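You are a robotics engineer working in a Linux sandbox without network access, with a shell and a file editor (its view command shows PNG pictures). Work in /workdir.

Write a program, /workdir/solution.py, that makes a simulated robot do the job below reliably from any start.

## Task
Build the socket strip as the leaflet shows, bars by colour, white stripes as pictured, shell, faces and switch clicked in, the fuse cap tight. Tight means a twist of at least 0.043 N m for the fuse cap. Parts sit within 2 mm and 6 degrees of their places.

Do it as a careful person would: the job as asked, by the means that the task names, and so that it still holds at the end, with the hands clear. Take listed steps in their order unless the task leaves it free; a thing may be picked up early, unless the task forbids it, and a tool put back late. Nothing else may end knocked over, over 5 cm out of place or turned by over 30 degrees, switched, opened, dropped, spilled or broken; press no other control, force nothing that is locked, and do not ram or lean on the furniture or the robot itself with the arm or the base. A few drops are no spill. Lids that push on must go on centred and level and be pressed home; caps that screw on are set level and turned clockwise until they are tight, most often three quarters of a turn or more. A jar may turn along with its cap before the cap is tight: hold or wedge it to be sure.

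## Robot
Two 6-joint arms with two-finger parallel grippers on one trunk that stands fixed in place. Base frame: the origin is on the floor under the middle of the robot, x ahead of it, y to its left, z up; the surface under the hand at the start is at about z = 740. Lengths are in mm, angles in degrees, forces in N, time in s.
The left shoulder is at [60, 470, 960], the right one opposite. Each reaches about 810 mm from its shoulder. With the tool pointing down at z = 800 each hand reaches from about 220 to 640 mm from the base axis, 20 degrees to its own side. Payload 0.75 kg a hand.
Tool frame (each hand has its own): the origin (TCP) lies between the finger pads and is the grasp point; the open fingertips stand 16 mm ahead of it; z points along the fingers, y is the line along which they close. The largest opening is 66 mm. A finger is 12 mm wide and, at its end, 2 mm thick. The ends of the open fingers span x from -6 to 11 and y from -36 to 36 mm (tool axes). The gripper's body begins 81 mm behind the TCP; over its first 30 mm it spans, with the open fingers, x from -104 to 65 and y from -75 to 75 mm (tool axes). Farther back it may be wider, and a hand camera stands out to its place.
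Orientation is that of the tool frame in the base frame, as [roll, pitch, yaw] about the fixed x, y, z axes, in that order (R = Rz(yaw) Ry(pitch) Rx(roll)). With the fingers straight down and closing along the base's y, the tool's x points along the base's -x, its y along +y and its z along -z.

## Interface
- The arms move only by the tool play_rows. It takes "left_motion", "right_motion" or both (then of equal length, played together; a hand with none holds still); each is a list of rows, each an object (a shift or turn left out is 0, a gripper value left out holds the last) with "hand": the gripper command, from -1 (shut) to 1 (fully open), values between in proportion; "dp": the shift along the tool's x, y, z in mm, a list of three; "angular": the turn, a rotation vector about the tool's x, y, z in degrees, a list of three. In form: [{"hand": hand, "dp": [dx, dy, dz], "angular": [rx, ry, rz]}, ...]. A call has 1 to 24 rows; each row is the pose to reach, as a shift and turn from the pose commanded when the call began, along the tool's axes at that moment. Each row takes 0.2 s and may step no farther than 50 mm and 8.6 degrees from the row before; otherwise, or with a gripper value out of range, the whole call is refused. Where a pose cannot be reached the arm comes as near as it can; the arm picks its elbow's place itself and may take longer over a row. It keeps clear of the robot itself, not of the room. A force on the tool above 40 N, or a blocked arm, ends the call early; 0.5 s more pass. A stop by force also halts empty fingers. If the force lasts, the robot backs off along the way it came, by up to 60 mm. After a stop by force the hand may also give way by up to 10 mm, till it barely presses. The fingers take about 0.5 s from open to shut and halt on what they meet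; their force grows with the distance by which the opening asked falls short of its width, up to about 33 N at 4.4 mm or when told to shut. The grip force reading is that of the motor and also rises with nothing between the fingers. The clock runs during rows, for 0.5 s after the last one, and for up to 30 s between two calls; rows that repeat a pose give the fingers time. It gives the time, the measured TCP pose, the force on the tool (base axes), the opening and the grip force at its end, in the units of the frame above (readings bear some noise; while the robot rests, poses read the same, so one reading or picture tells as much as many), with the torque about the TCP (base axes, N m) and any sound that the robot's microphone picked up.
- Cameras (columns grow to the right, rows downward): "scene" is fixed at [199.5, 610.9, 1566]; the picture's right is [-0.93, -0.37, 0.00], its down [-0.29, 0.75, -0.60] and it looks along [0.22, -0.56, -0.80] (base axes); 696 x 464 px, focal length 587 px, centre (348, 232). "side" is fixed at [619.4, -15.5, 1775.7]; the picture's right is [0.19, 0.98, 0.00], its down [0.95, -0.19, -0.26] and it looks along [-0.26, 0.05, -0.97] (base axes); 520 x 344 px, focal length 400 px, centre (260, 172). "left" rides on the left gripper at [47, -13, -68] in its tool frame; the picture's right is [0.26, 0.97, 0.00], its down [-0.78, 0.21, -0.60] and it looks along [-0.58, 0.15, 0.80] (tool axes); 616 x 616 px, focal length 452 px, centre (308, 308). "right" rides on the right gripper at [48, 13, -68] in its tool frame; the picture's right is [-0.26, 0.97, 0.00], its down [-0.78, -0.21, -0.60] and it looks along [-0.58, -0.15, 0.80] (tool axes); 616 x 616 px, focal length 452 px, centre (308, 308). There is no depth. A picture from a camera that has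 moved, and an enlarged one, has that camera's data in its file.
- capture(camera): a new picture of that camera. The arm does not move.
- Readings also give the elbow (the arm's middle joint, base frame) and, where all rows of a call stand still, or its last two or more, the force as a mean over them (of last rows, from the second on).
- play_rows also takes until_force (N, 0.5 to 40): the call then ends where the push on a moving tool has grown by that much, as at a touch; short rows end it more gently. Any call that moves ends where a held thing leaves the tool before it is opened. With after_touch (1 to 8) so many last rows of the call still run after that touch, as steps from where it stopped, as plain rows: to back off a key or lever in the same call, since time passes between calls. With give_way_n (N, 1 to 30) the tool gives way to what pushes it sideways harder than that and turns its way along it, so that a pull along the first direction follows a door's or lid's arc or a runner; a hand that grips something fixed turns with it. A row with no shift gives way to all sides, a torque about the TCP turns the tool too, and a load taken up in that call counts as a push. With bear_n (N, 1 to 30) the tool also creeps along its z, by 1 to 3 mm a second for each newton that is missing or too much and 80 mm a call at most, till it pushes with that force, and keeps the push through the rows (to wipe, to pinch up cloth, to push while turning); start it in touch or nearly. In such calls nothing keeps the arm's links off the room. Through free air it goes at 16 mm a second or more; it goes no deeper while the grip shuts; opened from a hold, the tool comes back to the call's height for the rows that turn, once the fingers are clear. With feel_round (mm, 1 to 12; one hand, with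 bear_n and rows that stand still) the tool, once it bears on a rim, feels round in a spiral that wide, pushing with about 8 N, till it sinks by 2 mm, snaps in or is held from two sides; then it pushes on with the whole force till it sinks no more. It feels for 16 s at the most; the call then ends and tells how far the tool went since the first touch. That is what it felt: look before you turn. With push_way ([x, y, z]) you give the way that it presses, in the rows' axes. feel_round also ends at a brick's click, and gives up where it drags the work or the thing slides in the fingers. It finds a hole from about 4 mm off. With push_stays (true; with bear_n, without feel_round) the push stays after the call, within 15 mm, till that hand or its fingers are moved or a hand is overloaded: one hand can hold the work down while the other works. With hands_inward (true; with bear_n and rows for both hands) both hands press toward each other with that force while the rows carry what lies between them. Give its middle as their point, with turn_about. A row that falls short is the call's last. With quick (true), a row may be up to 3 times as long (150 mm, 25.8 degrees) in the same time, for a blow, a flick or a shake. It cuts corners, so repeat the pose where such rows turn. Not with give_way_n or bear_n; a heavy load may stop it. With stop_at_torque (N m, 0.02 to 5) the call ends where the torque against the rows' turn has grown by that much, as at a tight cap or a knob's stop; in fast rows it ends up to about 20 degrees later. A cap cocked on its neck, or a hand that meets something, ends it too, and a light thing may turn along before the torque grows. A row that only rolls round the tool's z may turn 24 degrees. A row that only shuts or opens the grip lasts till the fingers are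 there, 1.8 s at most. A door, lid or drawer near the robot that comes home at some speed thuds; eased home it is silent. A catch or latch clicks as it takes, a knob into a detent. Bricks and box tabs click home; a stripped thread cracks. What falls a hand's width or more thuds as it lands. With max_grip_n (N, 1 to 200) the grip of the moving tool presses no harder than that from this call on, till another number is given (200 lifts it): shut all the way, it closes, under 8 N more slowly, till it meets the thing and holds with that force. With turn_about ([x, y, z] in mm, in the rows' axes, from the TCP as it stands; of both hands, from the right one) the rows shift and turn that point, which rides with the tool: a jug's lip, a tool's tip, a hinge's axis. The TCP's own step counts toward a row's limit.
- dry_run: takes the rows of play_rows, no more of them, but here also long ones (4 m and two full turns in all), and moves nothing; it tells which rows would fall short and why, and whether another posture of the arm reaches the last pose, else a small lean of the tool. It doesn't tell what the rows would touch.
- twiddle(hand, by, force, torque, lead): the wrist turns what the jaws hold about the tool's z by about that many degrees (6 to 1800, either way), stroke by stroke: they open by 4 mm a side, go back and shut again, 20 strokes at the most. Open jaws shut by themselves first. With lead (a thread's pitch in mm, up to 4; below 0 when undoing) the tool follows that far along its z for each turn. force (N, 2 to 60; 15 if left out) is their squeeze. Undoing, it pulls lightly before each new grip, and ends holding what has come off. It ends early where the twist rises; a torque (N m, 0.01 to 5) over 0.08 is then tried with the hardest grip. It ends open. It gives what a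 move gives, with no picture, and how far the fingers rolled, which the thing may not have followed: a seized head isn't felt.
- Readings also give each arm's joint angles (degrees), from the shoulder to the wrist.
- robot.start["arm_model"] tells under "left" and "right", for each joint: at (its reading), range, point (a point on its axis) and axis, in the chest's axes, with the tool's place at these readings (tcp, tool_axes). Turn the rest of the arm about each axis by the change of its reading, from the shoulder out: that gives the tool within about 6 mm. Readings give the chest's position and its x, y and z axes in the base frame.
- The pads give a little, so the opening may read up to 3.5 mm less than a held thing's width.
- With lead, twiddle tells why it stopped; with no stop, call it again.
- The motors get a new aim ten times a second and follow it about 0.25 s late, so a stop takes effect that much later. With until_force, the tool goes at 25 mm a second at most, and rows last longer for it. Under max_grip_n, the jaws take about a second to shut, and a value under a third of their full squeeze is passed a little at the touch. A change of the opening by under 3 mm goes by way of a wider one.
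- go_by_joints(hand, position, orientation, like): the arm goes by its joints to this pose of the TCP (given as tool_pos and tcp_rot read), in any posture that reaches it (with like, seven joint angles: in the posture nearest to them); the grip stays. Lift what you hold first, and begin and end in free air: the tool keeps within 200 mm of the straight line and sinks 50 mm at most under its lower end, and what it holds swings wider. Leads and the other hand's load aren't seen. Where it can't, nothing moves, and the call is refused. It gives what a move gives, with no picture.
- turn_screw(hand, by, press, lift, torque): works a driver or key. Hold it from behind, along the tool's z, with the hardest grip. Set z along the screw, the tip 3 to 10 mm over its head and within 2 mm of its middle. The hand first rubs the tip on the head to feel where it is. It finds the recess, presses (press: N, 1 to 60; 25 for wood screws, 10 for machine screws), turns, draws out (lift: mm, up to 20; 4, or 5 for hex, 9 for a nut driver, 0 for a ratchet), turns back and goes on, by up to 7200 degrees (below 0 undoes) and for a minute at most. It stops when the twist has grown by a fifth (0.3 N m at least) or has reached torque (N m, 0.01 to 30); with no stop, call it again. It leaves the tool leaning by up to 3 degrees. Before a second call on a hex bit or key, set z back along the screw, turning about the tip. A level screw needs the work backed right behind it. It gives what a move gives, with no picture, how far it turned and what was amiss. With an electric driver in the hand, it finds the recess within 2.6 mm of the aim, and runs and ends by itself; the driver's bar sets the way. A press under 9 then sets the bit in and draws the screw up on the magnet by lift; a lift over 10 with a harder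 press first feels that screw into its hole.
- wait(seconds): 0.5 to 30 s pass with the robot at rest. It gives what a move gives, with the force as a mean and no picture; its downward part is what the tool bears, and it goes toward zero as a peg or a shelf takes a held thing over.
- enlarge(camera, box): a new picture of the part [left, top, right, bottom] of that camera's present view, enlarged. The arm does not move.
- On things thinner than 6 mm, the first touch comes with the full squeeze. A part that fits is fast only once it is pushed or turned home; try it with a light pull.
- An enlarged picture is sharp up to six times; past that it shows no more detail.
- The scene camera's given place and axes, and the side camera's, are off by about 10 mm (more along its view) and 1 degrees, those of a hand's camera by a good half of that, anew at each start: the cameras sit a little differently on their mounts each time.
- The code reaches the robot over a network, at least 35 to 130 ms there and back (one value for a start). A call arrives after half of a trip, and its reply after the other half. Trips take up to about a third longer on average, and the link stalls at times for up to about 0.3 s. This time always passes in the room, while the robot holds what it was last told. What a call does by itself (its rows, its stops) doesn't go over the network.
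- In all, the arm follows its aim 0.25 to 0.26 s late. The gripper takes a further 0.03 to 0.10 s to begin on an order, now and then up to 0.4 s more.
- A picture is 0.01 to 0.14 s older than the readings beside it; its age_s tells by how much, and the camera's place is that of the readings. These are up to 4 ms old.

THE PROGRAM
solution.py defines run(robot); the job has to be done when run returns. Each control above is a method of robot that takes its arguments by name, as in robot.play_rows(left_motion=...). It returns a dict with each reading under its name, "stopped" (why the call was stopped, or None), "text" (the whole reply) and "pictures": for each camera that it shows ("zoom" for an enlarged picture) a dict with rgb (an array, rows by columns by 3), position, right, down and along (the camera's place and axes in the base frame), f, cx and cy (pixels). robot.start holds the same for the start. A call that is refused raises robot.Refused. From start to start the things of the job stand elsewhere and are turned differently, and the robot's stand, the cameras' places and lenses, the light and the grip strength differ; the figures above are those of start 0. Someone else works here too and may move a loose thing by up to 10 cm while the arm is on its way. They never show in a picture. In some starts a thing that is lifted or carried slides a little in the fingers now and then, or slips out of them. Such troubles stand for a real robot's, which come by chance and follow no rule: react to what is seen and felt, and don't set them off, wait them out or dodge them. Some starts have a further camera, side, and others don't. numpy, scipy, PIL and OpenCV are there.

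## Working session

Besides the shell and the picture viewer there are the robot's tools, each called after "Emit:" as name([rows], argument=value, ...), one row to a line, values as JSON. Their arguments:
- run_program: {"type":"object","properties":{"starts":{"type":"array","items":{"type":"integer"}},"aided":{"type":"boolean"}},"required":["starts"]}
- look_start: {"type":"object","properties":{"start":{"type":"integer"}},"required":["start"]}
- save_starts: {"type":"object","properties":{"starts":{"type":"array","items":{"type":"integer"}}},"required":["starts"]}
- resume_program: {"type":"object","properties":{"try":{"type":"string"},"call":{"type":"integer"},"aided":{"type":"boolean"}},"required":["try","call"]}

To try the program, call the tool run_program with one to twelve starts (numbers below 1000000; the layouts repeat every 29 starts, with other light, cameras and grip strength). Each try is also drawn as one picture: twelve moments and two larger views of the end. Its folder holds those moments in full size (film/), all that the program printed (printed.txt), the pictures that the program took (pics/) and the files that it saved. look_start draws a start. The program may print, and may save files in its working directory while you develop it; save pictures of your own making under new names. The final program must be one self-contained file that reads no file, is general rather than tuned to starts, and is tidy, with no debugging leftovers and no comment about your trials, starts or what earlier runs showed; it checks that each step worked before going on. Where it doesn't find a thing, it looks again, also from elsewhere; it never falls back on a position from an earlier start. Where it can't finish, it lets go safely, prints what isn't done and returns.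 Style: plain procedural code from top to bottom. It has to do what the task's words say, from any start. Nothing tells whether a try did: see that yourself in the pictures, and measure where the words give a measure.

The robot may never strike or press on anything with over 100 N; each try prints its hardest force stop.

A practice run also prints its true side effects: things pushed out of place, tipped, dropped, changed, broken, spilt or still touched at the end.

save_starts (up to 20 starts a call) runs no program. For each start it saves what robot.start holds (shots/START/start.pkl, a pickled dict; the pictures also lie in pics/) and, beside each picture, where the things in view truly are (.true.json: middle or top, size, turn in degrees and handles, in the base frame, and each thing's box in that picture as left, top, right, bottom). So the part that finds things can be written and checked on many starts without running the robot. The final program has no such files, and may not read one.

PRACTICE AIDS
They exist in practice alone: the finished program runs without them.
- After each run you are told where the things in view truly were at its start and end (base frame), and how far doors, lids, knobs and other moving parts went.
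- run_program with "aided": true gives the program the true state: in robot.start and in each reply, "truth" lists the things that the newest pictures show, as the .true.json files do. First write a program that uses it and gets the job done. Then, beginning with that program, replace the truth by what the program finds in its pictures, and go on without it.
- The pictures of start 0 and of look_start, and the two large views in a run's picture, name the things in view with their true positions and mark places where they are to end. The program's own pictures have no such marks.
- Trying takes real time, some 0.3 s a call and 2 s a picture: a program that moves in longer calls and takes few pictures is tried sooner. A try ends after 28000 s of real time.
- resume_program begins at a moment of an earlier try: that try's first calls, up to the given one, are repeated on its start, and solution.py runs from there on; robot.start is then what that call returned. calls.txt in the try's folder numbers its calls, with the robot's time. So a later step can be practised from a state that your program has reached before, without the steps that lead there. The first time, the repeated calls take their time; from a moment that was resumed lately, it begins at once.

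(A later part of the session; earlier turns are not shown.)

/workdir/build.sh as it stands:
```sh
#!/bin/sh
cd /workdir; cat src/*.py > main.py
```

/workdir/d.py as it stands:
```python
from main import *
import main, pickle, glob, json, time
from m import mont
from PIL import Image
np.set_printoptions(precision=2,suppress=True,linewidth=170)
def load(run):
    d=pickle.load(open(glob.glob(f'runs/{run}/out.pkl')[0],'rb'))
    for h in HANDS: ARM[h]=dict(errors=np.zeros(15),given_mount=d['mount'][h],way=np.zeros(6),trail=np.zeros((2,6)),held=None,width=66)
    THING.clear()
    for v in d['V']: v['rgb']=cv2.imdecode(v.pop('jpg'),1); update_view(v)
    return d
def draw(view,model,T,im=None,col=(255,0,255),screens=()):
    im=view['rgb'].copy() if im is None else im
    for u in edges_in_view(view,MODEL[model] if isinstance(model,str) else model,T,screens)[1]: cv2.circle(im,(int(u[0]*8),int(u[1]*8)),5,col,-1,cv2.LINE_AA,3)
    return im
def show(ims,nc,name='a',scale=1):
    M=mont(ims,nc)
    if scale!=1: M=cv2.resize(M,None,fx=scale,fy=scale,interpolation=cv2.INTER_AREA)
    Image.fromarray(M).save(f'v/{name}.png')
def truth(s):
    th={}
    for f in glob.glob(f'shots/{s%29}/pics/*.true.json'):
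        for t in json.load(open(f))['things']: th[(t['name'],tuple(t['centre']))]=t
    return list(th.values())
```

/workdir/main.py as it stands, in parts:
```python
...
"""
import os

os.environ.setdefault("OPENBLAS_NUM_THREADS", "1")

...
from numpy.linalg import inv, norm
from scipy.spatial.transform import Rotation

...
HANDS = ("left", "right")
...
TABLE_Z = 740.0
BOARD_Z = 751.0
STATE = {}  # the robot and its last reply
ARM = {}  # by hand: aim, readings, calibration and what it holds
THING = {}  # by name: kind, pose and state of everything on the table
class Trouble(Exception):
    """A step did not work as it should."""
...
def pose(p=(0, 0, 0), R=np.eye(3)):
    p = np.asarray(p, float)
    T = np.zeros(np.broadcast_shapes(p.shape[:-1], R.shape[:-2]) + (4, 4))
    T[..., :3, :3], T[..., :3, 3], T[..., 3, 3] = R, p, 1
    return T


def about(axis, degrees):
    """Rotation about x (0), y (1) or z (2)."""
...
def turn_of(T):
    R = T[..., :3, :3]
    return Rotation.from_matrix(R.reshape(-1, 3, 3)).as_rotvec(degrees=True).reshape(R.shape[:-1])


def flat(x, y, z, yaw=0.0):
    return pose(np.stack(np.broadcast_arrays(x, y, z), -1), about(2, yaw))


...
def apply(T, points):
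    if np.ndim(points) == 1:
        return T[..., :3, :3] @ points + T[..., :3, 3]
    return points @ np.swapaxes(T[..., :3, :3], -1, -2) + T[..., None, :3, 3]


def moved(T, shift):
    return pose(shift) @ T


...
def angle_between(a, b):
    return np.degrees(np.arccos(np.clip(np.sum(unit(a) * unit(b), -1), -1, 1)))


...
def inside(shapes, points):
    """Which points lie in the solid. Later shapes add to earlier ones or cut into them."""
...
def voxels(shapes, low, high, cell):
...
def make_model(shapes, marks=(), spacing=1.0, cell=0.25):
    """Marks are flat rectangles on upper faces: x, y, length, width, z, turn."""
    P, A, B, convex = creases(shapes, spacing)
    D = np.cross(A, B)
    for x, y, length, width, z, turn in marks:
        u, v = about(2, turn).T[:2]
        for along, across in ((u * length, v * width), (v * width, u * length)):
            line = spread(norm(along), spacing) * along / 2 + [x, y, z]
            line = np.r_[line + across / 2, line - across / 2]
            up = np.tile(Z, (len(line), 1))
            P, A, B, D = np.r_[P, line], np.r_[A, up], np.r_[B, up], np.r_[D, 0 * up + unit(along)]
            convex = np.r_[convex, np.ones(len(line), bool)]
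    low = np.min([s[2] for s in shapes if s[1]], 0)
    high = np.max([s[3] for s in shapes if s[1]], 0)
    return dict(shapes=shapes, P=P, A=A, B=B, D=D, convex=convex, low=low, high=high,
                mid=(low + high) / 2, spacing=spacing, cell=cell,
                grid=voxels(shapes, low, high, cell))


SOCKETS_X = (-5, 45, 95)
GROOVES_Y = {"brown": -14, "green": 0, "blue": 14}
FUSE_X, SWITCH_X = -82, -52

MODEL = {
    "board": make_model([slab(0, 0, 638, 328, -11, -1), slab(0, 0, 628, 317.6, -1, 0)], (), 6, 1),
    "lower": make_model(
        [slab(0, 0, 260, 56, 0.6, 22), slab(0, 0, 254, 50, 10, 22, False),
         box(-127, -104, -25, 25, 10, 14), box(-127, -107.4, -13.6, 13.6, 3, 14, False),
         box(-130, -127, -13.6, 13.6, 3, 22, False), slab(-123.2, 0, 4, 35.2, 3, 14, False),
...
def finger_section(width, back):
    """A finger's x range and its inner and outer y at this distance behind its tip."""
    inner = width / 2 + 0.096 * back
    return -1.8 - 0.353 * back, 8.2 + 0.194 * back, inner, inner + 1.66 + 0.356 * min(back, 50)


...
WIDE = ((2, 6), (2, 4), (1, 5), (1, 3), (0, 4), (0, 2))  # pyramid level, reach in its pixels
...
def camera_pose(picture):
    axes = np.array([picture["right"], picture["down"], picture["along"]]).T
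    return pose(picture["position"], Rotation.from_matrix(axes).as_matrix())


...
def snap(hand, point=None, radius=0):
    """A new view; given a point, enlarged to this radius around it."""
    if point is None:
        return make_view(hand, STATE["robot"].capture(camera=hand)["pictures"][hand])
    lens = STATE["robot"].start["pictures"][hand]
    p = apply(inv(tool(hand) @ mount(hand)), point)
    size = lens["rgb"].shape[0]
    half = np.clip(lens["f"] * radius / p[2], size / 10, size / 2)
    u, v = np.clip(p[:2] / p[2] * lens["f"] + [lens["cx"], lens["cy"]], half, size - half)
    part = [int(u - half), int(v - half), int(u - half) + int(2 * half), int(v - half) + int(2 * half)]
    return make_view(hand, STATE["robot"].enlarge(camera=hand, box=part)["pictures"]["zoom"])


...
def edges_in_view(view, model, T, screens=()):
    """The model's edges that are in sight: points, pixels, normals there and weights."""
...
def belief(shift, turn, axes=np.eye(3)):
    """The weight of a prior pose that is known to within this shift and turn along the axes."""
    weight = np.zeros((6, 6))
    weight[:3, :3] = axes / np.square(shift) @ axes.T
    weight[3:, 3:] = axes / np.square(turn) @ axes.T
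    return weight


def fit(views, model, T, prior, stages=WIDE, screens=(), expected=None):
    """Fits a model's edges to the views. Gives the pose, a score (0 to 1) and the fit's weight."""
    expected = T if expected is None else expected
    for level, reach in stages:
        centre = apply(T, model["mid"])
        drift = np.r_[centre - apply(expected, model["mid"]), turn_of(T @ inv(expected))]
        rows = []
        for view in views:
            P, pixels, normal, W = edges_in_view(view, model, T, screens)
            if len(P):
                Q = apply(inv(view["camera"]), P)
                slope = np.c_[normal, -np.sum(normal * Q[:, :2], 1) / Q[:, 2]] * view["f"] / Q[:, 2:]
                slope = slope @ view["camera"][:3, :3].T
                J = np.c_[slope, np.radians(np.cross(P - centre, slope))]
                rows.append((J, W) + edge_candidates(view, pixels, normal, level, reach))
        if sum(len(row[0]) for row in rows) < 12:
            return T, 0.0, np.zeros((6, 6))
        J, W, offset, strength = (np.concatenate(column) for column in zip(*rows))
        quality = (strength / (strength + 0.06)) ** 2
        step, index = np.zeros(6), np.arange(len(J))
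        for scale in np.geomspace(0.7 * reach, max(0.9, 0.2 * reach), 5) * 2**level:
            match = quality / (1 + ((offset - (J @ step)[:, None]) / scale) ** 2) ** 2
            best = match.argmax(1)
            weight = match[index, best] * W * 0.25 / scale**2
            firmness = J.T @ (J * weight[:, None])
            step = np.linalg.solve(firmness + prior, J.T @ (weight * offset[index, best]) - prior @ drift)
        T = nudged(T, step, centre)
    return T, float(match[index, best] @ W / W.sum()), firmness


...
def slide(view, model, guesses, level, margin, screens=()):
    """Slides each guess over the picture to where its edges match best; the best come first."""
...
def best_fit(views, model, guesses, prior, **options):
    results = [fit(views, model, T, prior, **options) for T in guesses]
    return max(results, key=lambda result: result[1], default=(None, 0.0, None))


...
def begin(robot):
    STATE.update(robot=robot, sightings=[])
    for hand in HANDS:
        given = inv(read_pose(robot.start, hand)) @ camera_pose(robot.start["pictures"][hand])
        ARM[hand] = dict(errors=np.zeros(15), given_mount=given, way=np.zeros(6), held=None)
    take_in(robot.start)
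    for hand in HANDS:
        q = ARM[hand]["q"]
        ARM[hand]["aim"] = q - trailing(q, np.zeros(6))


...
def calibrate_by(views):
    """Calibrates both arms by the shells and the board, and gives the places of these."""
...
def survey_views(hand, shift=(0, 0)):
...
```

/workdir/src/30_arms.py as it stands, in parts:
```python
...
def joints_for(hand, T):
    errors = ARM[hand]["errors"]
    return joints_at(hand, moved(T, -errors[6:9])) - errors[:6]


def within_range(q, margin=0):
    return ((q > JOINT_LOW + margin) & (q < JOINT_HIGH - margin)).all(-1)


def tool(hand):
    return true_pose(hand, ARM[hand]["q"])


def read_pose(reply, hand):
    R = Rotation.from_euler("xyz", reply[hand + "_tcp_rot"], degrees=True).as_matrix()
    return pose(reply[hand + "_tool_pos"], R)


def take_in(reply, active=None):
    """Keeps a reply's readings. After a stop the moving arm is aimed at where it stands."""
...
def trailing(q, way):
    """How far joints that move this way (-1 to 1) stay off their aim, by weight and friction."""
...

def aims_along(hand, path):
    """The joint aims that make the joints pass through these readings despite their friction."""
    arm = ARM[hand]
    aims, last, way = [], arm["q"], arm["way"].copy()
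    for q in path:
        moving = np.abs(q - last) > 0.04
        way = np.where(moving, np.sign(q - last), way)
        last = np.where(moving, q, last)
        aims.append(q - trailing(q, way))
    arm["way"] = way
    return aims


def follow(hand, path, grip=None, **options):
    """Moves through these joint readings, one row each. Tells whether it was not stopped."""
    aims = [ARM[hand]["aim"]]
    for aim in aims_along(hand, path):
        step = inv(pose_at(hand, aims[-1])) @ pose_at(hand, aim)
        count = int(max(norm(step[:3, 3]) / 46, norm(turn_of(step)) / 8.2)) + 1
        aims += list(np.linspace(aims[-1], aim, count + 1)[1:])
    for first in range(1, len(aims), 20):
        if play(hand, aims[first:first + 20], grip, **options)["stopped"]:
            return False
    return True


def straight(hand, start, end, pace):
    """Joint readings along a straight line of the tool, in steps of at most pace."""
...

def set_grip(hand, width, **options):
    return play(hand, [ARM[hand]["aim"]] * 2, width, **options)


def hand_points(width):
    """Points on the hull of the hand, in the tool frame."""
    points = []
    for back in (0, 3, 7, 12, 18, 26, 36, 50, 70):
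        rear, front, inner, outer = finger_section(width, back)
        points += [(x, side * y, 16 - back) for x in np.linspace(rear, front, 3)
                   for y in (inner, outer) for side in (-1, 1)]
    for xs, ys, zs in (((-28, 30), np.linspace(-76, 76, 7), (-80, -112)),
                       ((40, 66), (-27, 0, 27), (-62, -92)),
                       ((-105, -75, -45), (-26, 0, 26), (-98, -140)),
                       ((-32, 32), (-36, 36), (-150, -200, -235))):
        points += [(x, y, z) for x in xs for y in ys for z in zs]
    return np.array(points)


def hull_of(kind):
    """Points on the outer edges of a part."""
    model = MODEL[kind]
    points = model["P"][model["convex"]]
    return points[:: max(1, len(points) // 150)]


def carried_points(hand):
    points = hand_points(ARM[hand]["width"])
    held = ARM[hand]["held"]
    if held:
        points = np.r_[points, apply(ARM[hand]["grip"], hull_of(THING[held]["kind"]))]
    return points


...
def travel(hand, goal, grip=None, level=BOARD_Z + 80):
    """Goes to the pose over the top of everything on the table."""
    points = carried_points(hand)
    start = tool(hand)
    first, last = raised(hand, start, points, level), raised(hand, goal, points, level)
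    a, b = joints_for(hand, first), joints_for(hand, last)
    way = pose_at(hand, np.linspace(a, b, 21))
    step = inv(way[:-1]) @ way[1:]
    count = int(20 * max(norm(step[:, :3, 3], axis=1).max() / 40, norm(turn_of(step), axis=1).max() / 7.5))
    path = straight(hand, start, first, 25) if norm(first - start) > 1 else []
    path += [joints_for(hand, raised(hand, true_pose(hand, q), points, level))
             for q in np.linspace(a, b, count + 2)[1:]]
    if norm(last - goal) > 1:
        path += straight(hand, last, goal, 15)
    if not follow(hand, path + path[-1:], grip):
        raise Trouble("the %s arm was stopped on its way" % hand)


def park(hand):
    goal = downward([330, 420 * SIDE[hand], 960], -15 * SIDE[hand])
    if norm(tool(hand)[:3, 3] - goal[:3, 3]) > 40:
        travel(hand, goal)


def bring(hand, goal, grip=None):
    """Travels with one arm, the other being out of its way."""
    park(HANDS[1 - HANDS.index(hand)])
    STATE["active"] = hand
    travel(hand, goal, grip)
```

```bash
cd /workdir && python - <<'E'
s=open('src/30_arms.py').read()
a=s.index('def aims_along'); b=s.index('def follow(')
s=s[:a]+'''def aims_along(hand, path):
    """The joint aims that make the joints pass through these readings despite their friction."""
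    aims, last, way = [], ARM[hand]["q"], np.zeros(6)
    for q in path:
        moving = np.abs(q - last) > 0.05
        way = np.where(moving, np.sign(q - last), way)
        last = np.where(moving, q, last)
        aims.append(q - trailing(q, way) - ARM[hand]["bias"])
    return aims


'''+s[b:]
a=s.index('def hand_points'); b=s.index('def hull_of')
s=s[:a]+'''def hand_hull():
    """Points on the shut hand in the tool frame, and how each shifts with the opening."""
    points = []
    for back in (0, 3, 6, 10, 14, 19, 25, 32, 40, 50, 70):
        rear, front, inner, outer = finger_section(0, back)
        points += [(x, side * y, 16 - back, side / 2) for x in np.linspace(rear, front, 4)
                   for y in (inner, outer) for side in (-1, 1)]
    for xs, ys, zs in (((-28, 30), np.linspace(-76, 76, 7), (-80, -112)),
                       ((40, 66), (-27, 0, 27), (-62, -92)),
                       ((-105, -75, -45), (-26, 0, 26), (-98, -140)),
                       ((-32, 32), (-36, 36), (-150, -200, -235))):
        points += [(x, y, z, 0) for x in xs for y in ys for z in zs]
    return np.array(points)[:, :3], np.array(points)[:, 3:] * Y


HAND_POINTS, HAND_SPREAD = hand_hull()


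def hand_points(width):
    return HAND_POINTS + np.asarray(width)[..., None, None] * HAND_SPREAD


'''+s[b:]
s=s.replace('''def set_grip(''','''def error_at(hand, goal, point=16 * Z):
    """How far this point of the tool is from where it would be at the goal."""
    return apply(tool(hand), point) - apply(goal, point)


def descend(hand, goal, rise, grip=None, **options):
    """Comes down slowly to the pose from straight above it, and learns from what it misses."""
    top = moved(goal, rise * Z)
    path = straight(hand, tool(hand), top, 10)
    return follow(hand, path + path[-1:] + straight(hand, top, goal, 2.5), grip, **options)


def learn(hand, goal, gain=0.6):
    ARM[hand]["bias"] = ARM[hand]["bias"] + gain * np.clip(ARM[hand]["q"] - joints_for(hand, goal), -1, 1)


def settle(hand, goal, tolerance, grip=None, point=16 * Z):
    """Brings the point of the tool to its goal in free air."""
    for _ in range(6):
        if not descend(hand, goal, 8, grip):
            raise Trouble("the %s arm was stopped on its way down" % hand)
        learn(hand, goal)
        if norm(error_at(hand, goal, point) * [1, 1, 0.5]) < tolerance:
            return


def set_grip(''')
s=s.replace('''    points = carried_points(hand)
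    start = tool(hand)
''','''    points = carried_points(hand)
    start = tool(hand)
    ARM[hand]["bias"] = np.zeros(6)
''')
open('src/30_arms.py','w').write(s)
s=open('src/50_survey.py').read()
s=s.replace('way=np.zeros(6), held=None','bias=np.zeros(6), held=None')
open('src/50_survey.py','w').write(s)
s=open('src/20_models.py').read()
s=s.replace('''    return dict(shapes=shapes, P=P, A=A, B=B, D=D, convex=convex, low=low, high=high,
                mid=(low + high) / 2, spacing=spacing, cell=cell,
                grid=voxels(shapes, low, high, cell))''','''    return dict(shapes=shapes, P=P, A=A, B=B, D=D, convex=convex, low=low, high=high,
                mid=(low + high) / 2, spacing=spacing, cell=cell,
                grid=voxels(shapes, low, high, cell))


@lru_cache(None)
def skin_of(kind):
    """Points all over a model's surface."""
    model = MODEL[kind]
    cells = np.argwhere(model["grid"] & ~ndimage.binary_erosion(model["grid"]))
    points = model["low"] + (cells - 0.5) * model["cell"]
    return points[np.unique(np.round(points / 0.7) @ [1e6, 1e3, 1], return_index=True)[1]]''')
open('src/20_models.py','w').write(s)
s=open('src/10_geometry.py').read()
s=s.replace('import os\n','import os\nfrom functools import lru_cache\n').replace('from scipy.spatial','from scipy import ndimage\nfrom scipy.spatial')
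open('src/10_geometry.py','w').write(s)
E
cat > src/70_planning.py <<'E'
# ---------------------------------------------------------------------------- planning


def all_round(z, width, cost=0):
    return [((0, 0, z), about(2, yaw) @ X, width, cost) for yaw in range(0, 180, 15)]


# The point between the pads, the closing axis, the part's width there, and a dislike.
GRIPS = {
    "lower": [((x, 0, 14), Y, 56, abs(x) / 30) for x in (0, -30, 30, -60, 60)],
    "upper": [((x, 0, 17), Y, 56, abs(x) / 20) for x in (0, -25, 25)],
    "bar": [((x, 0, 20), Y, 4.8, abs(x) / 25) for x in (0, -50, 50)],
    "inlet": [((4.5, 0, 20), Y, 25.9, 0), ((4.5, 0, 12), Y, 25.9, 0.3), ((0, 0, 20), X, 22, 1),
              ((0, 0, 12), X, 22, 1.3)],
    "holder": all_round(35, 16) + all_round(25, 16, 0.3),
    "shutter": [((0, 0, 11), Y, 5, 0), ((0, 0, 11), X, 15, 0.5), ((0, 0, 1.5), X, 22, 1),
                ((0, 0, 1.5), Y, 16, 1)],
    "face": [((0, 0, 13), Y, 46, 0), ((0, 0, 13), X, 46, 0)],
    "fuse": all_round(29, 6),
    "switch": all_round(19, 22) + all_round(6, 15.1, 0.5),
    "cap": all_round(11, 17.9) + all_round(7.5, 17.9, 0.3),
}
FOLD = {"lower": 1, "upper": 1, "bar": 2, "inlet": 1, "holder": 4, "shutter": 2, "face": 1,
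        "fuse": 24, "switch": 24, "cap": 24}
PICK_GAP, RELEASE_GAP = 3.5, 2.0
FIELD_LOW, FIELD_SIZE = np.array([150, -600]), np.array([700, 1200])


@lru_cache(None)
def grasps_of(kind):
    """All ways to hold a part: tool poses in the part's frame, widths and costs."""
    poses, widths, costs = [], [], []
    angles = np.arange(0, 360, 7.5)
    for point, axis, width, cost in GRIPS[kind]:
        for closing in (axis, -axis):
            R = np.c_[np.cross(closing, -Z), closing, -Z] @ about(1, angles)
            for depth in (5, 3, 1.5):
                poses.append(pose(point + R @ [-3.2, 0, depth - 16], R))
                widths.append(0 * angles + width)
                costs.append(0 * angles + cost + 0.3 * (5 - depth))
    poses, widths, costs = map(np.concatenate, (poses, widths, costs))
    free = np.ones(len(poses), bool)
    for shift in (Z + X, Z - X):
        points = apply(poses, hand_points(widths + 1.5)[:, :128] + shift)
        free &= ~inside(MODEL[kind]["shapes"], points).any(1)
    return poses[free], widths[free], costs[free]


def field_cells(points):
    cells = np.clip(np.round(points[..., :2] - FIELD_LOW).astype(int), 0, FIELD_SIZE - 1)
    return cells[..., 0], cells[..., 1]


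def heights(without=()):
    """The height of everything on the table, widened by a little and by some more."""
    local = apply(inv(STATE["board"]), np.dstack([*np.indices(FIELD_SIZE) + FIELD_LOW[:, None, None],
                                                  np.zeros(FIELD_SIZE)]))
    beyond = (abs(local[..., :2]) - MODEL["board"]["high"][:2]).max(2)
    field = np.where(beyond < 0, BOARD_Z, TABLE_Z + 1.5).astype(np.float32)
    for name, thing in THING.items():
        if name not in without and thing["pose"] is not None:
            points = apply(thing["pose"], skin_of(thing["kind"]))
            np.maximum.at(field, field_cells(points), points[:, 2].astype(np.float32))
    return [cv2.dilate(field, cv2.getStructuringElement(cv2.MORPH_ELLIPSE, (size, size)))
            for size in (3, 9)]


def reach_cost(hand, poses):
    """How awkward the arm stands at these poses; infinite where it cannot come down to them."""
    q = joints_for(hand, poses)
    tilt = angle_between(poses[..., :3, 2], -Z)
    cost = (tilt / 30) ** 2 + np.maximum(50 - q[..., 2], 0) / 15 + np.maximum(abs(q[..., 5]) - 140, 0) / 30
    good = within_range(q, 4) & within_range(joints_for(hand, moved(poses, 40 * Z))) & (tilt < 56)
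    return np.where(good, cost, np.inf)


def room_cost(poses, widths, gap, fields):
    """How tight it is round the hand at these poses; infinite where it would touch."""
    points = np.concatenate([apply(poses, hand_points(widths + 2 * gap)),
                             apply(poses, hand_points(widths)[:, :64])], 1)
    cells = field_cells(points)
    back = 16 - np.r_[HAND_POINTS[:, 2], HAND_POINTS[:64, 2]]
    near, far = ((points[..., 2] - field[cells] - 0.05 * back).min(1) for field in fields)
    return np.where(near > 0.8, np.clip(2.5 - near, 0, 2) / 2 + np.clip(1 - far, 0, 3) / 2, np.inf)


def grasp_costs(hand, kind, places, gap, fields, chosen=None):
    """The cost of each grasp (columns) of the part at each of its places (rows)."""
    grasps, widths, _ = grasps_of(kind)
    cost = np.full((len(places), len(grasps)), np.inf)
    steep = places[:, 2, :3] @ grasps[:, :3, 2].T < -0.55
    i, j = np.nonzero(steep if chosen is None else steep & chosen)
    poses = places[i] @ grasps[j]
    value = reach_cost(hand, poses) + (poses[:, 2, 1] / 0.35) ** 2
    for part in np.array_split(np.flatnonzero(np.isfinite(value)), len(value) // 3000 + 1):
        value[part] += room_cost(poses[part], widths[j[part]], gap, fields) if fields else 0
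    cost[i, j] = value
    return cost


def alike_seats(kind, seat):
    return seat @ flat(0, 0, 0, np.arange(FOLD[kind]) * 360 / FOLD[kind])


def direct_plan(name, seat):
    """The best hand and grasp that take the part straight to its seat in the strip."""
    thing, fields = THING[name], heights([name])
    kind, plans = thing["kind"], []
    seats = alike_seats(kind, seat)
    for hand in HANDS:
        first = grasp_costs(hand, kind, thing["pose"][None], PICK_GAP, fields)[0] + grasps_of(kind)[2]
        total = first + grasp_costs(hand, kind, THING["lower"]["pose"] @ seats, RELEASE_GAP, fields,
                                    np.isfinite(first))
        i, j = np.unravel_index(total.argmin(), total.shape)
        plans.append(dict(cost=total[i, j], hand=hand, grasp=j, seat=seats[i]))
    return min(plans, key=lambda plan: plan["cost"])


E
cat > src/80_handling.py <<'E'
# ---------------------------------------------------------------------------- handling


def middle_of(name):
    return apply(THING[name]["pose"], MODEL[THING[name]["kind"]]["mid"])


def radius_of(kind):
    return norm(MODEL[kind]["high"] - MODEL[kind]["low"]) / 2


def screens_for(name):
    """The things that may hide a part of this one."""
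    return [(thing["kind"], thing["pose"]) for other, thing in THING.items()
            if other != name and thing["pose"] is not None
            and norm(middle_of(other) - middle_of(name)) < radius_of(thing["kind"]) + radius_of(THING[name]["kind"]) + 30]


def refit(name, views, prior, stages=WIDE):
    """Fits a known thing anew, from where it is thought to be. Gives the fit's score."""
    thing = THING[name]
    model, screens = MODEL[thing["kind"]], screens_for(name)
    guesses = [thing["pose"]] + slide(views[0], model, [thing["pose"]], 2, 14, screens)
    T, score, firmness = best_fit(views, model, guesses, prior, stages=stages, screens=screens,
                                  expected=thing["pose"])
    if score > 0.3:
        thing.update(pose=T, firmness=firmness)
    return score


def pick(name, hand, index):
    arm, thing = ARM[hand], THING[name]
    grasp, width, _ = (column[index] for column in grasps_of(thing["kind"]))
    bring(hand, moved(thing["pose"] @ grasp, 38 * Z), 66)
    view = snap(hand, middle_of(name), radius_of(thing["kind"]) + 15)
    before = thing["pose"]
    score = refit(name, [view], belief([4, 4, 0.4], [1, 1, 4]))
    note("pregrasp", name, view, before, score)
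    goal = thing["pose"] @ grasp
    top = apply(thing["pose"], hull_of(thing["kind"]))[:, 2].max() - apply(goal, hand_points(width))[:, 2].min()
    settle(hand, moved(goal, (top + 3) * Z), 1.5, width + 2 * PICK_GAP)
    follow(hand, straight(hand, tool(hand), goal, 2.5))
    print("   at grasp", error_at(hand, goal).round(1))
    set_grip(hand, 0)
    print("   closed", arm["width"], width, STATE["reply"][hand + "_grasp_force"], error_at(hand, goal).round(1))
    arm.update(held=name, grip=inv(tool(hand)) @ thing["pose"])
    follow(hand, straight(hand, tool(hand), moved(goal, 35 * Z), 6))


def look_in_hand(hand):
    arm = ARM[hand]
    name = arm["held"]
    thing = THING[name]
    before = thing["pose"] = tool(hand) @ arm["grip"]
    view = snap(hand, middle_of(name), radius_of(thing["kind"]) + 6)
    score = refit(name, [view], belief([3, 3, 1], 5))
    note("in hand", name, view, before, score)
    arm["grip"] = inv(tool(hand)) @ thing["pose"]


def look_at_strip(hand, name):
    view = snap(hand)
    before = THING[name]["pose"]
    score = refit(name, [view], belief([5, 5, 1], [0.3, 0.3, 3]))
    note("strip", name, view, before, score)


E
cat > x.py <<'E'
# development helpers
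import sys; sys.path.insert(0,'/workdir')
from main import *
import main, pickle, time
np.set_printoptions(precision=1,suppress=True,linewidth=200)
N=[0]
def note(what,name,view,before,score):
    th=THING[name]; m=MODEL[th['kind']]; T=th['pose']; im=view['rgb'].copy()
    for u in edges_in_view(view,m,T,screens_for(name))[1]: cv2.circle(im,(int(u[0]*8),int(u[1]*8)),5,(255,0,255),-1,cv2.LINE_AA,3)
    N[0]+=1; cv2.imwrite(f'n{N[0]:03d}_{what}_{name}.jpg'.replace(' ','_'),im[...,::-1])
    sd=np.sqrt(np.diag(inv(th.get('firmness',np.zeros((6,6)))+belief(50,50))))
    print(f'  [{N[0]}] {what} {name} {score:.2f}',apply(T,m['mid'])-apply(before,m['mid']),turn_of(T@inv(before)),'sd',sd)
main.note=note
KIND={'lower shell':'lower','upper shell':'upper','power inlet':'inlet','fuse holder':'holder','ceramic fuse':'fuse','safety shutter':'shutter','switch button':'switch','fuse cap':'cap','socket face':'face'}
def from_truth(TR,L):
    tl=[t for t in TR if t['name']=='lower shell'][0]
    W=L['lower']@inv(flat(*tl['centre'][:2],751,tl['yaw'])); STATE['board']=L['board']; STATE['W']=W
    for t in TR:
        kind='bar' if 'bar' in t['name'] else KIND.get(t['name'])
        if not kind: continue
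        name=t['name'].split()[0]+' bar' if kind=='bar' else kind
        if kind in('shutter','face'): name+=' %d'%sum(x['kind']==kind for x in THING.values())
        THING[name]=dict(kind=kind,pose=L.get(kind,W@flat(*t['centre'][:2],t['foot_top_z'][0],t['yaw'])),tilt=t['tilt'])
    THING['rack']=dict(kind='rack',pose=moved(THING['green bar']['pose'],-2*Z)); THING['block']=dict(kind='block',pose=moved(THING['fuse']['pose'],-2*Z))
def dump(tag):
    pickle.dump((ARM,THING,{k:v for k,v in STATE.items() if k not in('robot','reply','lens')}),open(f'state_{tag}.pkl','wb')); print('dump',tag,'t',STATE['reply']['time_s'])
def restore(robot,path):
    a,t,s=pickle.load(open(path,'rb')); ARM.update(a); THING.update(t); STATE.update(s); STATE['robot']=robot; take_in(robot.start)
E
sed -i 's/lens = STATE\["robot"\].start\["pictures"\]\[hand\]/lens = ARM[hand]["lens"]/; s/size = lens\["rgb"\].shape\[0\]/size = lens["size"]/' src/40_vision.py
python - <<'E'
s=open('/workdir/src/50_survey.py').read()
s=s.replace('''        given = inv(read_pose(robot.start, hand)) @ camera_pose(robot.start["pictures"][hand])
        ARM[hand] = dict(errors=np.zeros(15), given_mount=given, bias=np.zeros(6), held=None)''','''        picture = robot.start["pictures"][hand]
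        ARM[hand] = dict(errors=np.zeros(15), bias=np.zeros(6), held=None,
                         given_mount=inv(read_pose(robot.start, hand)) @ camera_pose(picture),
                         lens=dict(f=picture["f"], cx=picture["cx"], cy=picture["cy"], size=len(picture["rgb"])))''')
open('/workdir/src/50_survey.py','w').write(s)
E
./build.sh
cat > a.py <<'E'
from d import *
import x
SEAT={**{c+' bar':flat(45,y,3) for c,y in GROOVES_Y.items()},'inlet':flat(-118.6,0,3),'holder':flat(-82,0,3),'upper':flat(0,0,16),**{f'shutter {i}':flat(u,0,29.3) for i,u in enumerate(SOCKETS_X)},**{f'face {i}':flat(u,0,32) for i,u in enumerate(SOCKETS_X)},'fuse':flat(-82,0,24),'switch':flat(-52,0,27),'cap':flat(-82,0,44)}
for s in (5,9,20):
  d=load(f'012_start{s}')
  for h in HANDS: ARM[h]['errors']=d['errors'][h]
  x.from_truth(d['truth'],d['L'])
  for n,S in SEAT.items():
    t=time.time(); p=direct_plan(n,S); g=grasps_of(THING[n]['kind']); T=THING[n]['pose']@g[0][p['grasp']]
    print(s,n,len(g[0]),f"{time.time()-t:.1f}s cost {p['cost']:.1f}",p['hand'],'w',g[1][p['grasp']],'tilt %.0f'%angle_between(T[:3,2],-Z),apply(g[0][p['grasp']],np.array([3.2,0,16])))
    THING[n]['pose']=THING['lower']['pose']@S
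E
export OPENBLAS_NUM_THREADS=1; python a.py
```

```text
5 brown bar 864 0.5s cost 2.1 left w 4.8 tilt 15 [ 0.4  0.  18.6]
5 green bar 864 0.1s cost 2.9 left w 4.8 tilt 23 [ 1.9  0.  15.4]
5 blue bar 864 0.1s cost 3.7 left w 4.8 tilt 15 [-49.6   0.   18.6]
5 inlet 786 0.2s cost 0.5 left w 25.9 tilt 8 [ 3.8  0.  15. ]
5 holder 5672 0.9s cost 0.0 left w 16.0 tilt 0 [ 0.  0. 30.]
5 upper 864 0.2s cost 0.6 left w 56.0 tilt 8 [ 0.7  0.  12. ]
5 shutter 0 808 0.1s cost inf left w 5.0 tilt 0 [0. 0. 6.]
5 shutter 1 808 0.1s cost inf left w 5.0 tilt 0 [0. 0. 6.]
5 shutter 2 808 0.1s cost 1.3 right w 5.0 tilt 23 [1.9 0.  6.4]
5 face 0 576 0.1s cost inf left w 46.0 tilt 0 [0. 0. 8.]
5 face 1 576 0.1s cost inf left w 46.0 tilt 0 [0. 0. 8.]
5 face 2 576 0.1s cost 2.3 right w 46.0 tilt 23 [-0.6  0.  11.6]
5 fuse 3456 0.4s cost 2.5 left w 6.0 tilt 22 [ 0.6  0.1 27.6]
5 switch 3888 0.6s cost inf left w 22.0 tilt 0 [ 0.  0. 14.]
5 cap 6912 0.5s cost inf left w 17.9 tilt 0 [0. 0. 6.]
9 brown bar 864 0.1s cost 1.1 left w 4.8 tilt 8 [ 0.4  0.  17. ]
9 green bar 864 0.1s cost 2.1 left w 4.8 tilt 8 [ 0.7  0.  15. ]
9 blue bar 864 0.1s cost 2.4 left w 4.8 tilt 15 [ 1.3  0.  15.2]
9 inlet 786 0.1s cost 0.3 left w 25.9 tilt 8 [ 3.8  0.  15. ]
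9 holder 5672 0.3s cost 0.0 left w 16.0 tilt 0 [ 0.  0. 30.]
9 upper 864 0.1s cost 0.0 left w 56.0 tilt 0 [ 0.  0. 12.]
9 shutter 0 808 0.1s cost 3.8 right w 5.0 tilt 38 [-1.8  0.   8.6]
9 shutter 1 808 0.1s cost 0.5 left w 5.0 tilt 8 [0.7 0.  6. ]
9 shutter 2 808 0.1s cost 4.4 right w 5.0 tilt 30 [0.8 0.  9.7]
9 face 0 576 0.1s cost 4.5 right w 46.0 tilt 38 [-0.9  0.  11.8]
9 face 1 576 0.1s cost 2.2 right w 46.0 tilt 23 [-0.6  0.  11.6]
9 face 2 576 0.1s cost inf left w 46.0 tilt 0 [0. 0. 8.]
9 fuse 3456 0.3s cost 1.6 left w 6.0 tilt 15 [ 0.3  0.2 27.6]
9 switch 3888 0.1s cost inf left w 22.0 tilt 0 [ 0.  0. 14.]
9 cap 6912 0.1s cost inf left w 17.9 tilt 0 [0. 0. 6.]
20 brown bar 864 0.1s cost 6.1 left w 4.8 tilt 30 [-49.2   0.   18.7]
20 green bar 864 0.1s cost 6.7 left w 4.8 tilt 38 [-47.   0.  16.]
20 blue bar 864 0.1s cost inf left w 4.8 tilt 0 [ 0.  0. 15.]
20 inlet 786 0.1s cost 0.7 left w 25.9 tilt 8 [ 4.9  0.  17. ]
20 holder 5672 0.1s cost 4.5 right w 16.0 tilt 45 [-1.8 -3.1 31.5]
20 upper 864 0.1s cost 1.3 right w 56.0 tilt 23 [-1.9  0.  12.4]
20 shutter 0 808 0.1s cost 1.4 right w 5.0 tilt 23 [-1.9  0.   6.4]
20 shutter 1 808 0.1s cost 1.1 right w 5.0 tilt 15 [0.8 0.  8.1]
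20 shutter 2 808 0.1s cost 0.7 right w 5.0 tilt 15 [1.3 0.  6.2]
20 face 0 576 0.1s cost 2.4 right w 46.0 tilt 23 [ 0.   0.6 11.6]
20 face 1 576 0.1s cost 1.2 right w 46.0 tilt 8 [-0.4  0.  10. ]
20 face 2 576 0.1s cost 0.6 right w 46.0 tilt 0 [ 0.  0. 10.]
20 fuse 3456 0.2s cost 4.3 right w 6.0 tilt 30 [ 0.4  0.6 27.7]
20 switch 3888 0.2s cost 2.6 right w 22.0 tilt 22 [ 1.   0.6 16.2]
20 cap 6912 0.2s cost 3.4 right w 17.9 tilt 30 [0.4 1.4 8.4]
```

```bash
cd /workdir && cat >> x.py <<'E'
SEAT={**{c+' bar':(flat(45,y,3),7) for c,y in GROOVES_Y.items()},'inlet':(flat(-118.6,0,3),19),'holder':(flat(-82,0,3),7),'upper':(flat(0,0,16),14),**{f'shutter {i}':(flat(u,0,29.3),2.7) for i,u in enumerate(SOCKETS_X)},**{f'face {i}':(flat(u,0,32),7) for i,u in enumerate(SOCKETS_X)},'fuse':(flat(-82,0,24),24),'switch':(flat(-52,0,27),12),'cap':(flat(-82,0,44),4)}
def force(h): return np.array(STATE['reply'][h+'_wrist_force'])
def sound(): return [l for l in STATE['reply']['text'].split('\n') if 'sound' in l.lower() or 'click' in l.lower()]
def tell(robot,h,names):
    r=robot.capture(camera='scene'); W=STATE['W']
    lo=[t for t in r['truth'] if t['name']=='lower shell']
    for t in r['truth']:
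        if any(n in t['name'] for n in names): print('   truth',t['name'],t['centre'],t['yaw'],t['tilt'],t.get('foot_top_z'))
E
cat > solution.py <<'E'
import sys; sys.path.insert(0,'/workdir')
from x import *
def put_in(name,strip='lower'):
    seat,entry=SEAT[name]; plan=direct_plan(name,seat); h=plan['hand']; arm=ARM[h]; kind=THING[name]['kind']; w=grasps_of(kind)[1][plan['grasp']]
    print(name,h,'cost',round(plan['cost'],1))
    pick(name,h,plan['grasp'])
    aim=lambda: THING['lower']['pose']@plan['seat']@inv(arm['grip'])
    travel(h,moved(aim(),(entry+22)*Z))
    look_in_hand(h); look_at_strip(h,'lower')
    goal=aim(); point=arm['grip'][:3,3]; R=THING['lower']['pose'][:3,:3]
    err=lambda: (error_at(h,goal,point)@R,turn_of(tool(h)@inv(goal))@R,force(h))
    settle(h,moved(goal,(entry+3)*Z),.8,None,point); print('   settled',*err())
    shift=np.zeros(3)
    for k in range(8):
        descend(h,moved(goal,(entry-3.5)*Z+shift),12); e=error_at(h,goal,point); print('   try',*err())
        if e[2]<entry-1.6: break
        shift[:2]-=.5*e[:2]
    follow(h,straight(h,tool(h),moved(goal,-2*Z+shift),2.5)); print('   down',*err(),sound())
    set_grip(h,w+2*RELEASE_GAP); arm['held']=None; THING[name]['pose']=THING['lower']['pose']@plan['seat']
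    follow(h,straight(h,tool(h),moved(tool(h),35*Z),4)); set_grip(h,66)
    v=snap(h); b=THING['lower']['pose']; note('after','lower',v,b,refit('lower',[v],belief([5,5,1],[.3,.3,3])))
    b=THING[name]['pose']=THING['lower']['pose']@plan['seat']
    v=snap(h,middle_of(name),radius_of(kind)+10); note('after',name,v,b,refit(name,[v],belief(2,3)))
def run(robot):
    begin(robot); L=calibrate_by(survey_views('left')+survey_views('right')); from_truth(robot.start['truth'],L); dump('survey')
    for name in list(SEAT)[:6]:
        put_in(name); dump(name.split()[0])
    park('left'); tell(robot,'left',['bar','shell','inlet','holder'])
E
```

```text
(no output)
```

Emit:
run_program(starts=[9], aided=true)

```text
start 9: the program ran to its end; ended at 317 s after 173 calls; force stops 0; side effects: none; picture: runs/015_start9/film.png
truly, at the start (base frame, mm): lower shell middle [459.0, 70.0, 762.0], turned -90.0 degrees; brown contact bar middle [309.0, 287.0, 764.0], turned -90.0 degrees; green contact bar middle [344.0, 287.0, 764.0], turned -90.0 degrees; blue contact bar middle [379.0, 287.0, 764.0], turned -90.0 degrees; power inlet middle [535.0, 182.0, 763.0], turned 34.0 degrees; fuse holder middle [301.0, 149.0, 773.0], turned -42.0 degrees; ceramic fuse middle [307.0, -100.0, 769.0], turned -90.0 degrees; safety shutter middle [276.0, -362.0, 749.0], turned 129.0 degrees; safety shutter middle [280.0, 54.0, 757.0], turned 167.0 degrees; safety shutter middle [258.0, -181.0, 752.0], turned -11.0 degrees; upper shell middle [364.0, 70.0, 762.0], turned -90.0 degrees; switch button middle [631.0, -39.0, 752.0], turned -86.0 degrees; fuse cap middle [284.0, -262.0, 747.0], turned -156.0 degrees; socket face middle [449.0, -110.0, 758.0], turned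 -90.0 degrees; socket face middle [477.0, -192.0, 758.0], turned -34.0 degrees; socket face middle [557.0, -170.0, 758.0], turned 104.0 degrees
truly, at the end (base frame, mm): lower shell middle [457.0, 70.0, 762.0], turned -90.0 degrees; brown contact bar middle [441.0, 25.0, 765.0], turned -90.0 degrees; green contact bar middle [450.0, 26.0, 772.0], turned -90.0 degrees; blue contact bar middle [471.0, 22.0, 769.0], turned -90.0 degrees; power inlet middle [539.0, 181.0, 763.0], turned 31.0 degrees; fuse holder middle [457.0, 152.0, 776.0], turned -90.0 degrees; ceramic fuse middle [307.0, -100.0, 769.0], turned -90.0 degrees; safety shutter middle [276.0, -362.0, 749.0], turned 129.0 degrees; safety shutter middle [280.0, 54.0, 757.0], turned 167.0 degrees; safety shutter middle [257.0, -180.0, 752.0], turned -7.0 degrees; upper shell middle [456.0, 67.0, 792.0], turned -90.0 degrees; switch button middle [631.0, -39.0, 752.0], turned -86.0 degrees; fuse cap middle [284.0, -262.0, 747.0], turned -156.0 degrees; socket face middle [449.0, -110.0, 758.0], turned -90.0 degrees; socket face middle [477.0, -192.0, 758.0], turned -34.0 degrees; socket face middle [557.0, -170.0, 758.0], turned 104.0 degrees
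  [19] after lower 0.63 [-0.2  0.1 -0.3] [0.  0.1 0. ] sd [0.1 0.1 0.2 0.1 0.4 0. ]
  [20] after inlet 0.30 [0. 0. 0.] [0. 0. 0.] sd [0.  0.1 0.4 0.4 0.2 0.2]
dump inlet t 235.1
holder left cost 0.0
  [21] pregrasp holder 0.41 [-0.4 -0.6 -0. ] [-0.6  0.2 -0.2] sd [0.  0.2 0.4 0.2 0.1 0.4]
   at grasp [-0.7  0.3 -0.2]
   closed 15.1 16.0 33.2 [-0.2  0.9 -1. ]
  [22] in hand holder 0.41 [-0.2  0.6  0.3] [0.3 0.9 0.1] sd [0.1 0.1 0.3 0.2 0.2 0.3]
  [23] strip lower 0.72 [0.5 0.1 0.2] [ 0. -0. -0.] sd [0.1 0.1 0.4 0.3 0.2 0.1]
   settled [-0.2 -0.1  9.6] [-0.1 -0.1 -0.1] [ 1.  -1.1  0.7]
   try [-0.2 -0.2  4.6] [ 0.3  0.  -0.1] [ 0.3 -0.6  0.9]
   down [ 0.5  0.1 -0.7] [ 0.1 -0.2 -0.1] [-3.3  1.6  1.3] []
  [24] after lower 0.72 [ 0.1  0.  -0.2] [-0.  0.  0.] sd [0.1 0.1 0.3 0.2 0.3 0.1]
  [25] after holder 0.44 [ 0.2 -0.4 -1. ] [-0.2  0.3  0.2] sd [0.1 0.1 0.3 0.1 0.1 0.5]
dump holder t 261.7
upper left cost 0.0
  [26] pregrasp upper 0.68 [-0.3 -0.5  0.4] [-0.2  0.2 -0.1] sd [0.1 0.1 0.2 0.1 0.3 0. ]
   at grasp [-0.4  1.9 -2.2]
   closed 55.4 56.0 32.5 [-0.1  1.7 -2.5]
  [27] in hand upper 0.65 [-0.2 -0.  -0.1] [0.  0.3 0. ] sd [0.  0.1 0.1 0.1 0.2 0. ]
  [28] strip lower 0.60 [-1.1 -0.  -0. ] [-0.   0.   0.4] sd [13.6 50.  47.9 48.   9.7 13. ]
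   settled [-0.4  0.2 16.4] [-0.1  0.2 -0.1] [-0.8  1.3  0. ]
   try [ 1.2  1.  14.8] [ 0.2 -0.3  0.2] [-0.8 -0.2  3.1]
   try [-0.7  0.8 14. ] [ 0.3 -0.1  0. ] [ 0.6 -0.9  4.8]
   try [ 1.6 -1.1 14.5] [ 0.  -0.2  0. ] [-0.7  0.7  3.4]
   try [-0.2  0.8 14.3] [ 0.3 -0.2  0. ] [-1.1 -0.5  6.7]
   try [ 0.1 -0.6 14.2] [ 0.  -0.3  0.1] [-1.8  3.1  3.8]
   try [ 0.2  1.2 13.7] [ 0.2 -0.2 -0.1] [ 1.8 -0.9  6.7]
   try [-0.6 -0.8 14.4] [ 0.  -0.1  0. ] [0.1 1.1 3.5]
   try [-1.   0.1 14.4] [0.2 0.1 0. ] [-3.6  4.3  4.9]
   down [ 4.3  1.4 14.1] [ 0.9 -0.7 -0.2] [-2.5  2.2 12.8] []
  [29] after lower 0.00 [0. 0. 0.] [-0. -0.  0.] sd [13.6 50.  47.9 48.   9.7 13. ]
  [30] after upper 0.27 [0. 0. 0.] [-0. -0.  0.] sd [0.  0.1 0.1 0.1 0.2 0. ]
dump upper t 312.5
   truth lower shell [457.0, 70.0, 762.0] -90.0 0 [751.0, 773.0]
   truth brown contact bar [441.0, 25.0, 765.0] -90.0 10 [754.0, 776.0]
   truth green contact bar [450.0, 26.0, 772.0] -90.0 3 [761.0, 783.0]
   truth blue contact bar [471.0, 22.0, 769.0] -90.0 3 [754.0, 783.0]
   truth power inlet [539.0, 181.0, 763.0] 31.0 0 [751.0, 775.0]
   truth fuse holder [457.0, 152.0, 776.0] -90.0 0 [754.0, 799.0]
   truth upper shell [456.0, 67.0, 792.0] -90.0 6 [768.0, 816.0]
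```

```bash
cd /workdir; cat runs/015_start9/printed.txt | head -70
```

```text
dump survey t 49.4
brown bar left cost 1.1
  [1] pregrasp brown bar 0.49 [-0.7 -0.1  0.1] [-0.4 -0.1 -0. ] sd [0.1 0.1 0.5 0.6 0.4 0.1]
   at grasp [ 0.3  0.6 -1.2]
   closed 4.2 4.8 32.9 [-0.2  0.3 -1.3]
  [2] in hand brown bar 0.58 [-0.1 -0.3  0. ] [0.6 0.6 0.1] sd [0.1 0.1 0.7 1.  0.3 0.2]
  [3] strip lower 0.63 [0.3 0.  0.5] [-0.   0.1  0. ] sd [ 0.1 50.   0.6  0.5  0.5  0.1]
   settled [ 0.2 -0.6 10.7] [ 0.  -0.2  0. ] [ 0.4 -0.2  0.8]
   try [1.  0.2 7.2] [ 0.2 -0.3  0.1] [-2.7  2.6  5. ]
   try [-0.5 -0.1  7.1] [ 0.   0.  -0.1] [-3.7  2.9  5.2]
   try [0.6 1.4 7.3] [ 0.3 -0.2 -0. ] [0.4 0.6 6.2]
   try [-1.2 -1.3  3.8] [-0.1  0.1  0.1] [-2.9  3.7  3.8]
   down [ 2.1 -0.1  1.3] [ 0.  -0.4  0.2] [-1.4  2.5  2.9] []
  [4] after lower 0.67 [-0.5 -1.5 -0.2] [-0.1  0.1 -0.2] sd [0.  0.2 0.2 0.1 0.3 0. ]
  [5] after brown bar 0.44 [-0.1 -0.   0.1] [0.6 0.4 0.2] sd [0.1 0.1 0.4 0.4 0.4 0.1]
dump brown t 114.6
green bar left cost 2.2
  [6] pregrasp green bar 0.47 [-0.7 -0.3 -0.1] [-0.4  0.  -0. ] sd [0.1 0.1 0.4 0.6 0.5 0.1]
   at grasp [-1.   0.7 -1.2]
   closed 4.0 4.8 32.9 [-0.3  0.9 -1.3]
  [7] in hand green bar 0.40 [ 5.6  0.2 -0.2] [0.8 1.3 0.2] sd [0.2 0.2 1.2 2.5 1.  0.4]
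  [8] strip lower 0.64 [0.1 0.  0.1] [0. 0. 0.] sd [ 0.2 50.   0.7  0.6  0.6  0.1]
   settled [-0.7 -0.7  8.4] [-0.1  0.1 -0.1] [-2.   1.1  0.5]
   try [-0.4  0.5  7. ] [0.  0.1 0.1] [-3.1  3.9  4.6]
   try [1.7 0.5 7. ] [ 0.1 -0.3 -0.1] [ 0.6 -0.6  3.8]
   try [-0.6 -0.9  7. ] [ 0.2 -0.2  0. ] [-3.8  4.1  4.9]
   try [-0.1  0.1  6.9] [0.  0.1 0.2] [-5.9  6.3  6.4]
   try [-0.2 -0.4  7. ] [-0. -0.  0.] [-1.6  0.9  3.7]
   try [0.6 2.2 7. ] [ 0.3 -0.   0.1] [-2.8  2.3  4.1]
   try [1.3 0.7 7.1] [ 0.3 -0.4  0. ] [ 1.  -0.4  4.7]
   try [-0.1 -0.1  7.2] [ 0.1 -0.1  0.1] [-2.8  1.6  4.2]
   down [1.4 1.2 7.2] [ 0.5 -0.5  0.2] [-1.5  1.5  8.1] []
  [9] after lower 0.67 [-1.6 -0.1  0. ] [-0.   0.1 -0.2] sd [0.  0.3 0.2 0.1 0.3 0. ]
  [10] after green bar 0.41 [-0.2  0.8 -1.9] [1.5 4.4 0. ] sd [0.1 0.3 1.1 0.9 0.7 0.1]
dump green t 165.0
blue bar left cost 1.6
  [11] pregrasp blue bar 0.46 [-0.6 -0.5 -0. ] [-0.2 -0.1 -0.1] sd [0.1 0.1 0.4 0.7 0.5 0.1]
   at grasp [-0.4  0.8  0.2]
   closed 3.8 4.8 33.1 [-0.6  0.4  0.1]
  [12] in hand blue bar 0.50 [-0.6 -0.1  0.3] [ 0.5 -1.6 -0.1] sd [0.1 0.1 0.7 1.4 0.4 0.3]
  [13] strip lower 0.60 [-0.2 -0.  -0.2] [0. 0. 0.] sd [ 0.4 50.   0.8  0.5  0.6  0.2]
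   settled [-0.  -1.   9.6] [-0.1  0.3 -0.2] [-0.7  0.6  0.3]
   try [-0.4  0.5  4.1] [-0.1 -0.4  0.4] [-3.2  2.9  2.4]
   down [2.1 1.8 4.3] [ 0.2 -0.6  0.1] [-8.   7.2  6. ] []
  [14] after lower 0.71 [0.1 0.4 0.1] [-0.  -0.2  0. ] sd [0.1 0.2 0.2 0.1 0.2 0. ]
  [15] after blue bar 0.42 [ 0.  -2.1  1.4] [-1.1 -0.9 -0.1] sd [0.1 0.1 0.4 0.6 0.4 0.1]
dump blue t 200.6
inlet left cost 0.3
  [16] pregrasp inlet 0.34 [ 0.6 -1.  -0.5] [-0.  -0.2 -0. ] sd [0.  0.1 0.4 0.4 0.2 0.2]
   at grasp [ 2.7 -3.6  7.2]
   closed 7.0 25.9 33.3 [ 9.3 -0.8 14.6]
  [17] in hand inlet 0.10 [0. 0. 0.] [ 0.  0. -0.] sd [0.  0.1 0.4 0.4 0.2 0.2]
  [18] strip lower 0.72 [-0.5  0.6 -0.1] [ 0.  -0.  -0.1] sd [0.4 0.1 1.  0.4 1.  0.2]
   settled [ 0.3 -0.1 21.3] [-0.2 -0.1  0. ] [ 0.2 -0.4 -0.3]
   try [-0.8 -0.6 15.5] [-0.   0.4 -0.1] [0.6 0.4 1.3]
   down [ 0.1  0.2 -1.8] [ 0.1  0.  -0.1] [-0.2 -1.   1.5] []
  [19] after lower 0.63 [-0.2  0.1 -0.3] [0.  0.1 0. ] sd [0.1 0.1 0.2 0.1 0.4 0. ]
  [20] after inlet 0.30 [0. 0. 0.] [0. 0. 0.] sd [0.  0.1 0.4 0.4 0.2 0.2]
dump inlet t 235.1
holder left cost 0.0
  [21] pregrasp holder 0.41 [-0.4 -0.6 -0. ] [-0.6  0.2 -0.2] sd [0.  0.2 0.4 0.2 0.1 0.4]
   at grasp [-0.7  0.3 -0.2]
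   closed 15.1 16.0 33.2 [-0.2  0.9 -1. ]
  [22] in hand holder 0.41 [-0.2  0.6  0.3] [0.3 0.9 0.1] sd [0.1 0.1 0.3 0.2 0.2 0.3]
  [23] strip lower 0.72 [0.5 0.1 0.2] [ 0. -0. -0.] sd [0.1 0.1 0.4 0.3 0.2 0.1]
   settled [-0.2 -0.1  9.6] [-0.1 -0.1 -0.1] [ 1.  -1.1  0.7]
   try [-0.2 -0.2  4.6] [ 0.3  0.  -0.1] [ 0.3 -0.6  0.9]
   down [ 0.5  0.1 -0.7] [ 0.1 -0.2 -0.1] [-3.3  1.6  1.3] []
  [24] after lower 0.72 [ 0.1  0.  -0.2] [-0.  0.  0.] sd [0.1 0.1 0.3 0.2 0.3 0.1]
  [25] after holder 0.44 [ 0.2 -0.4 -1. ] [-0.2  0.3  0.2] sd [0.1 0.1 0.3 0.1 0.1 0.5]
```

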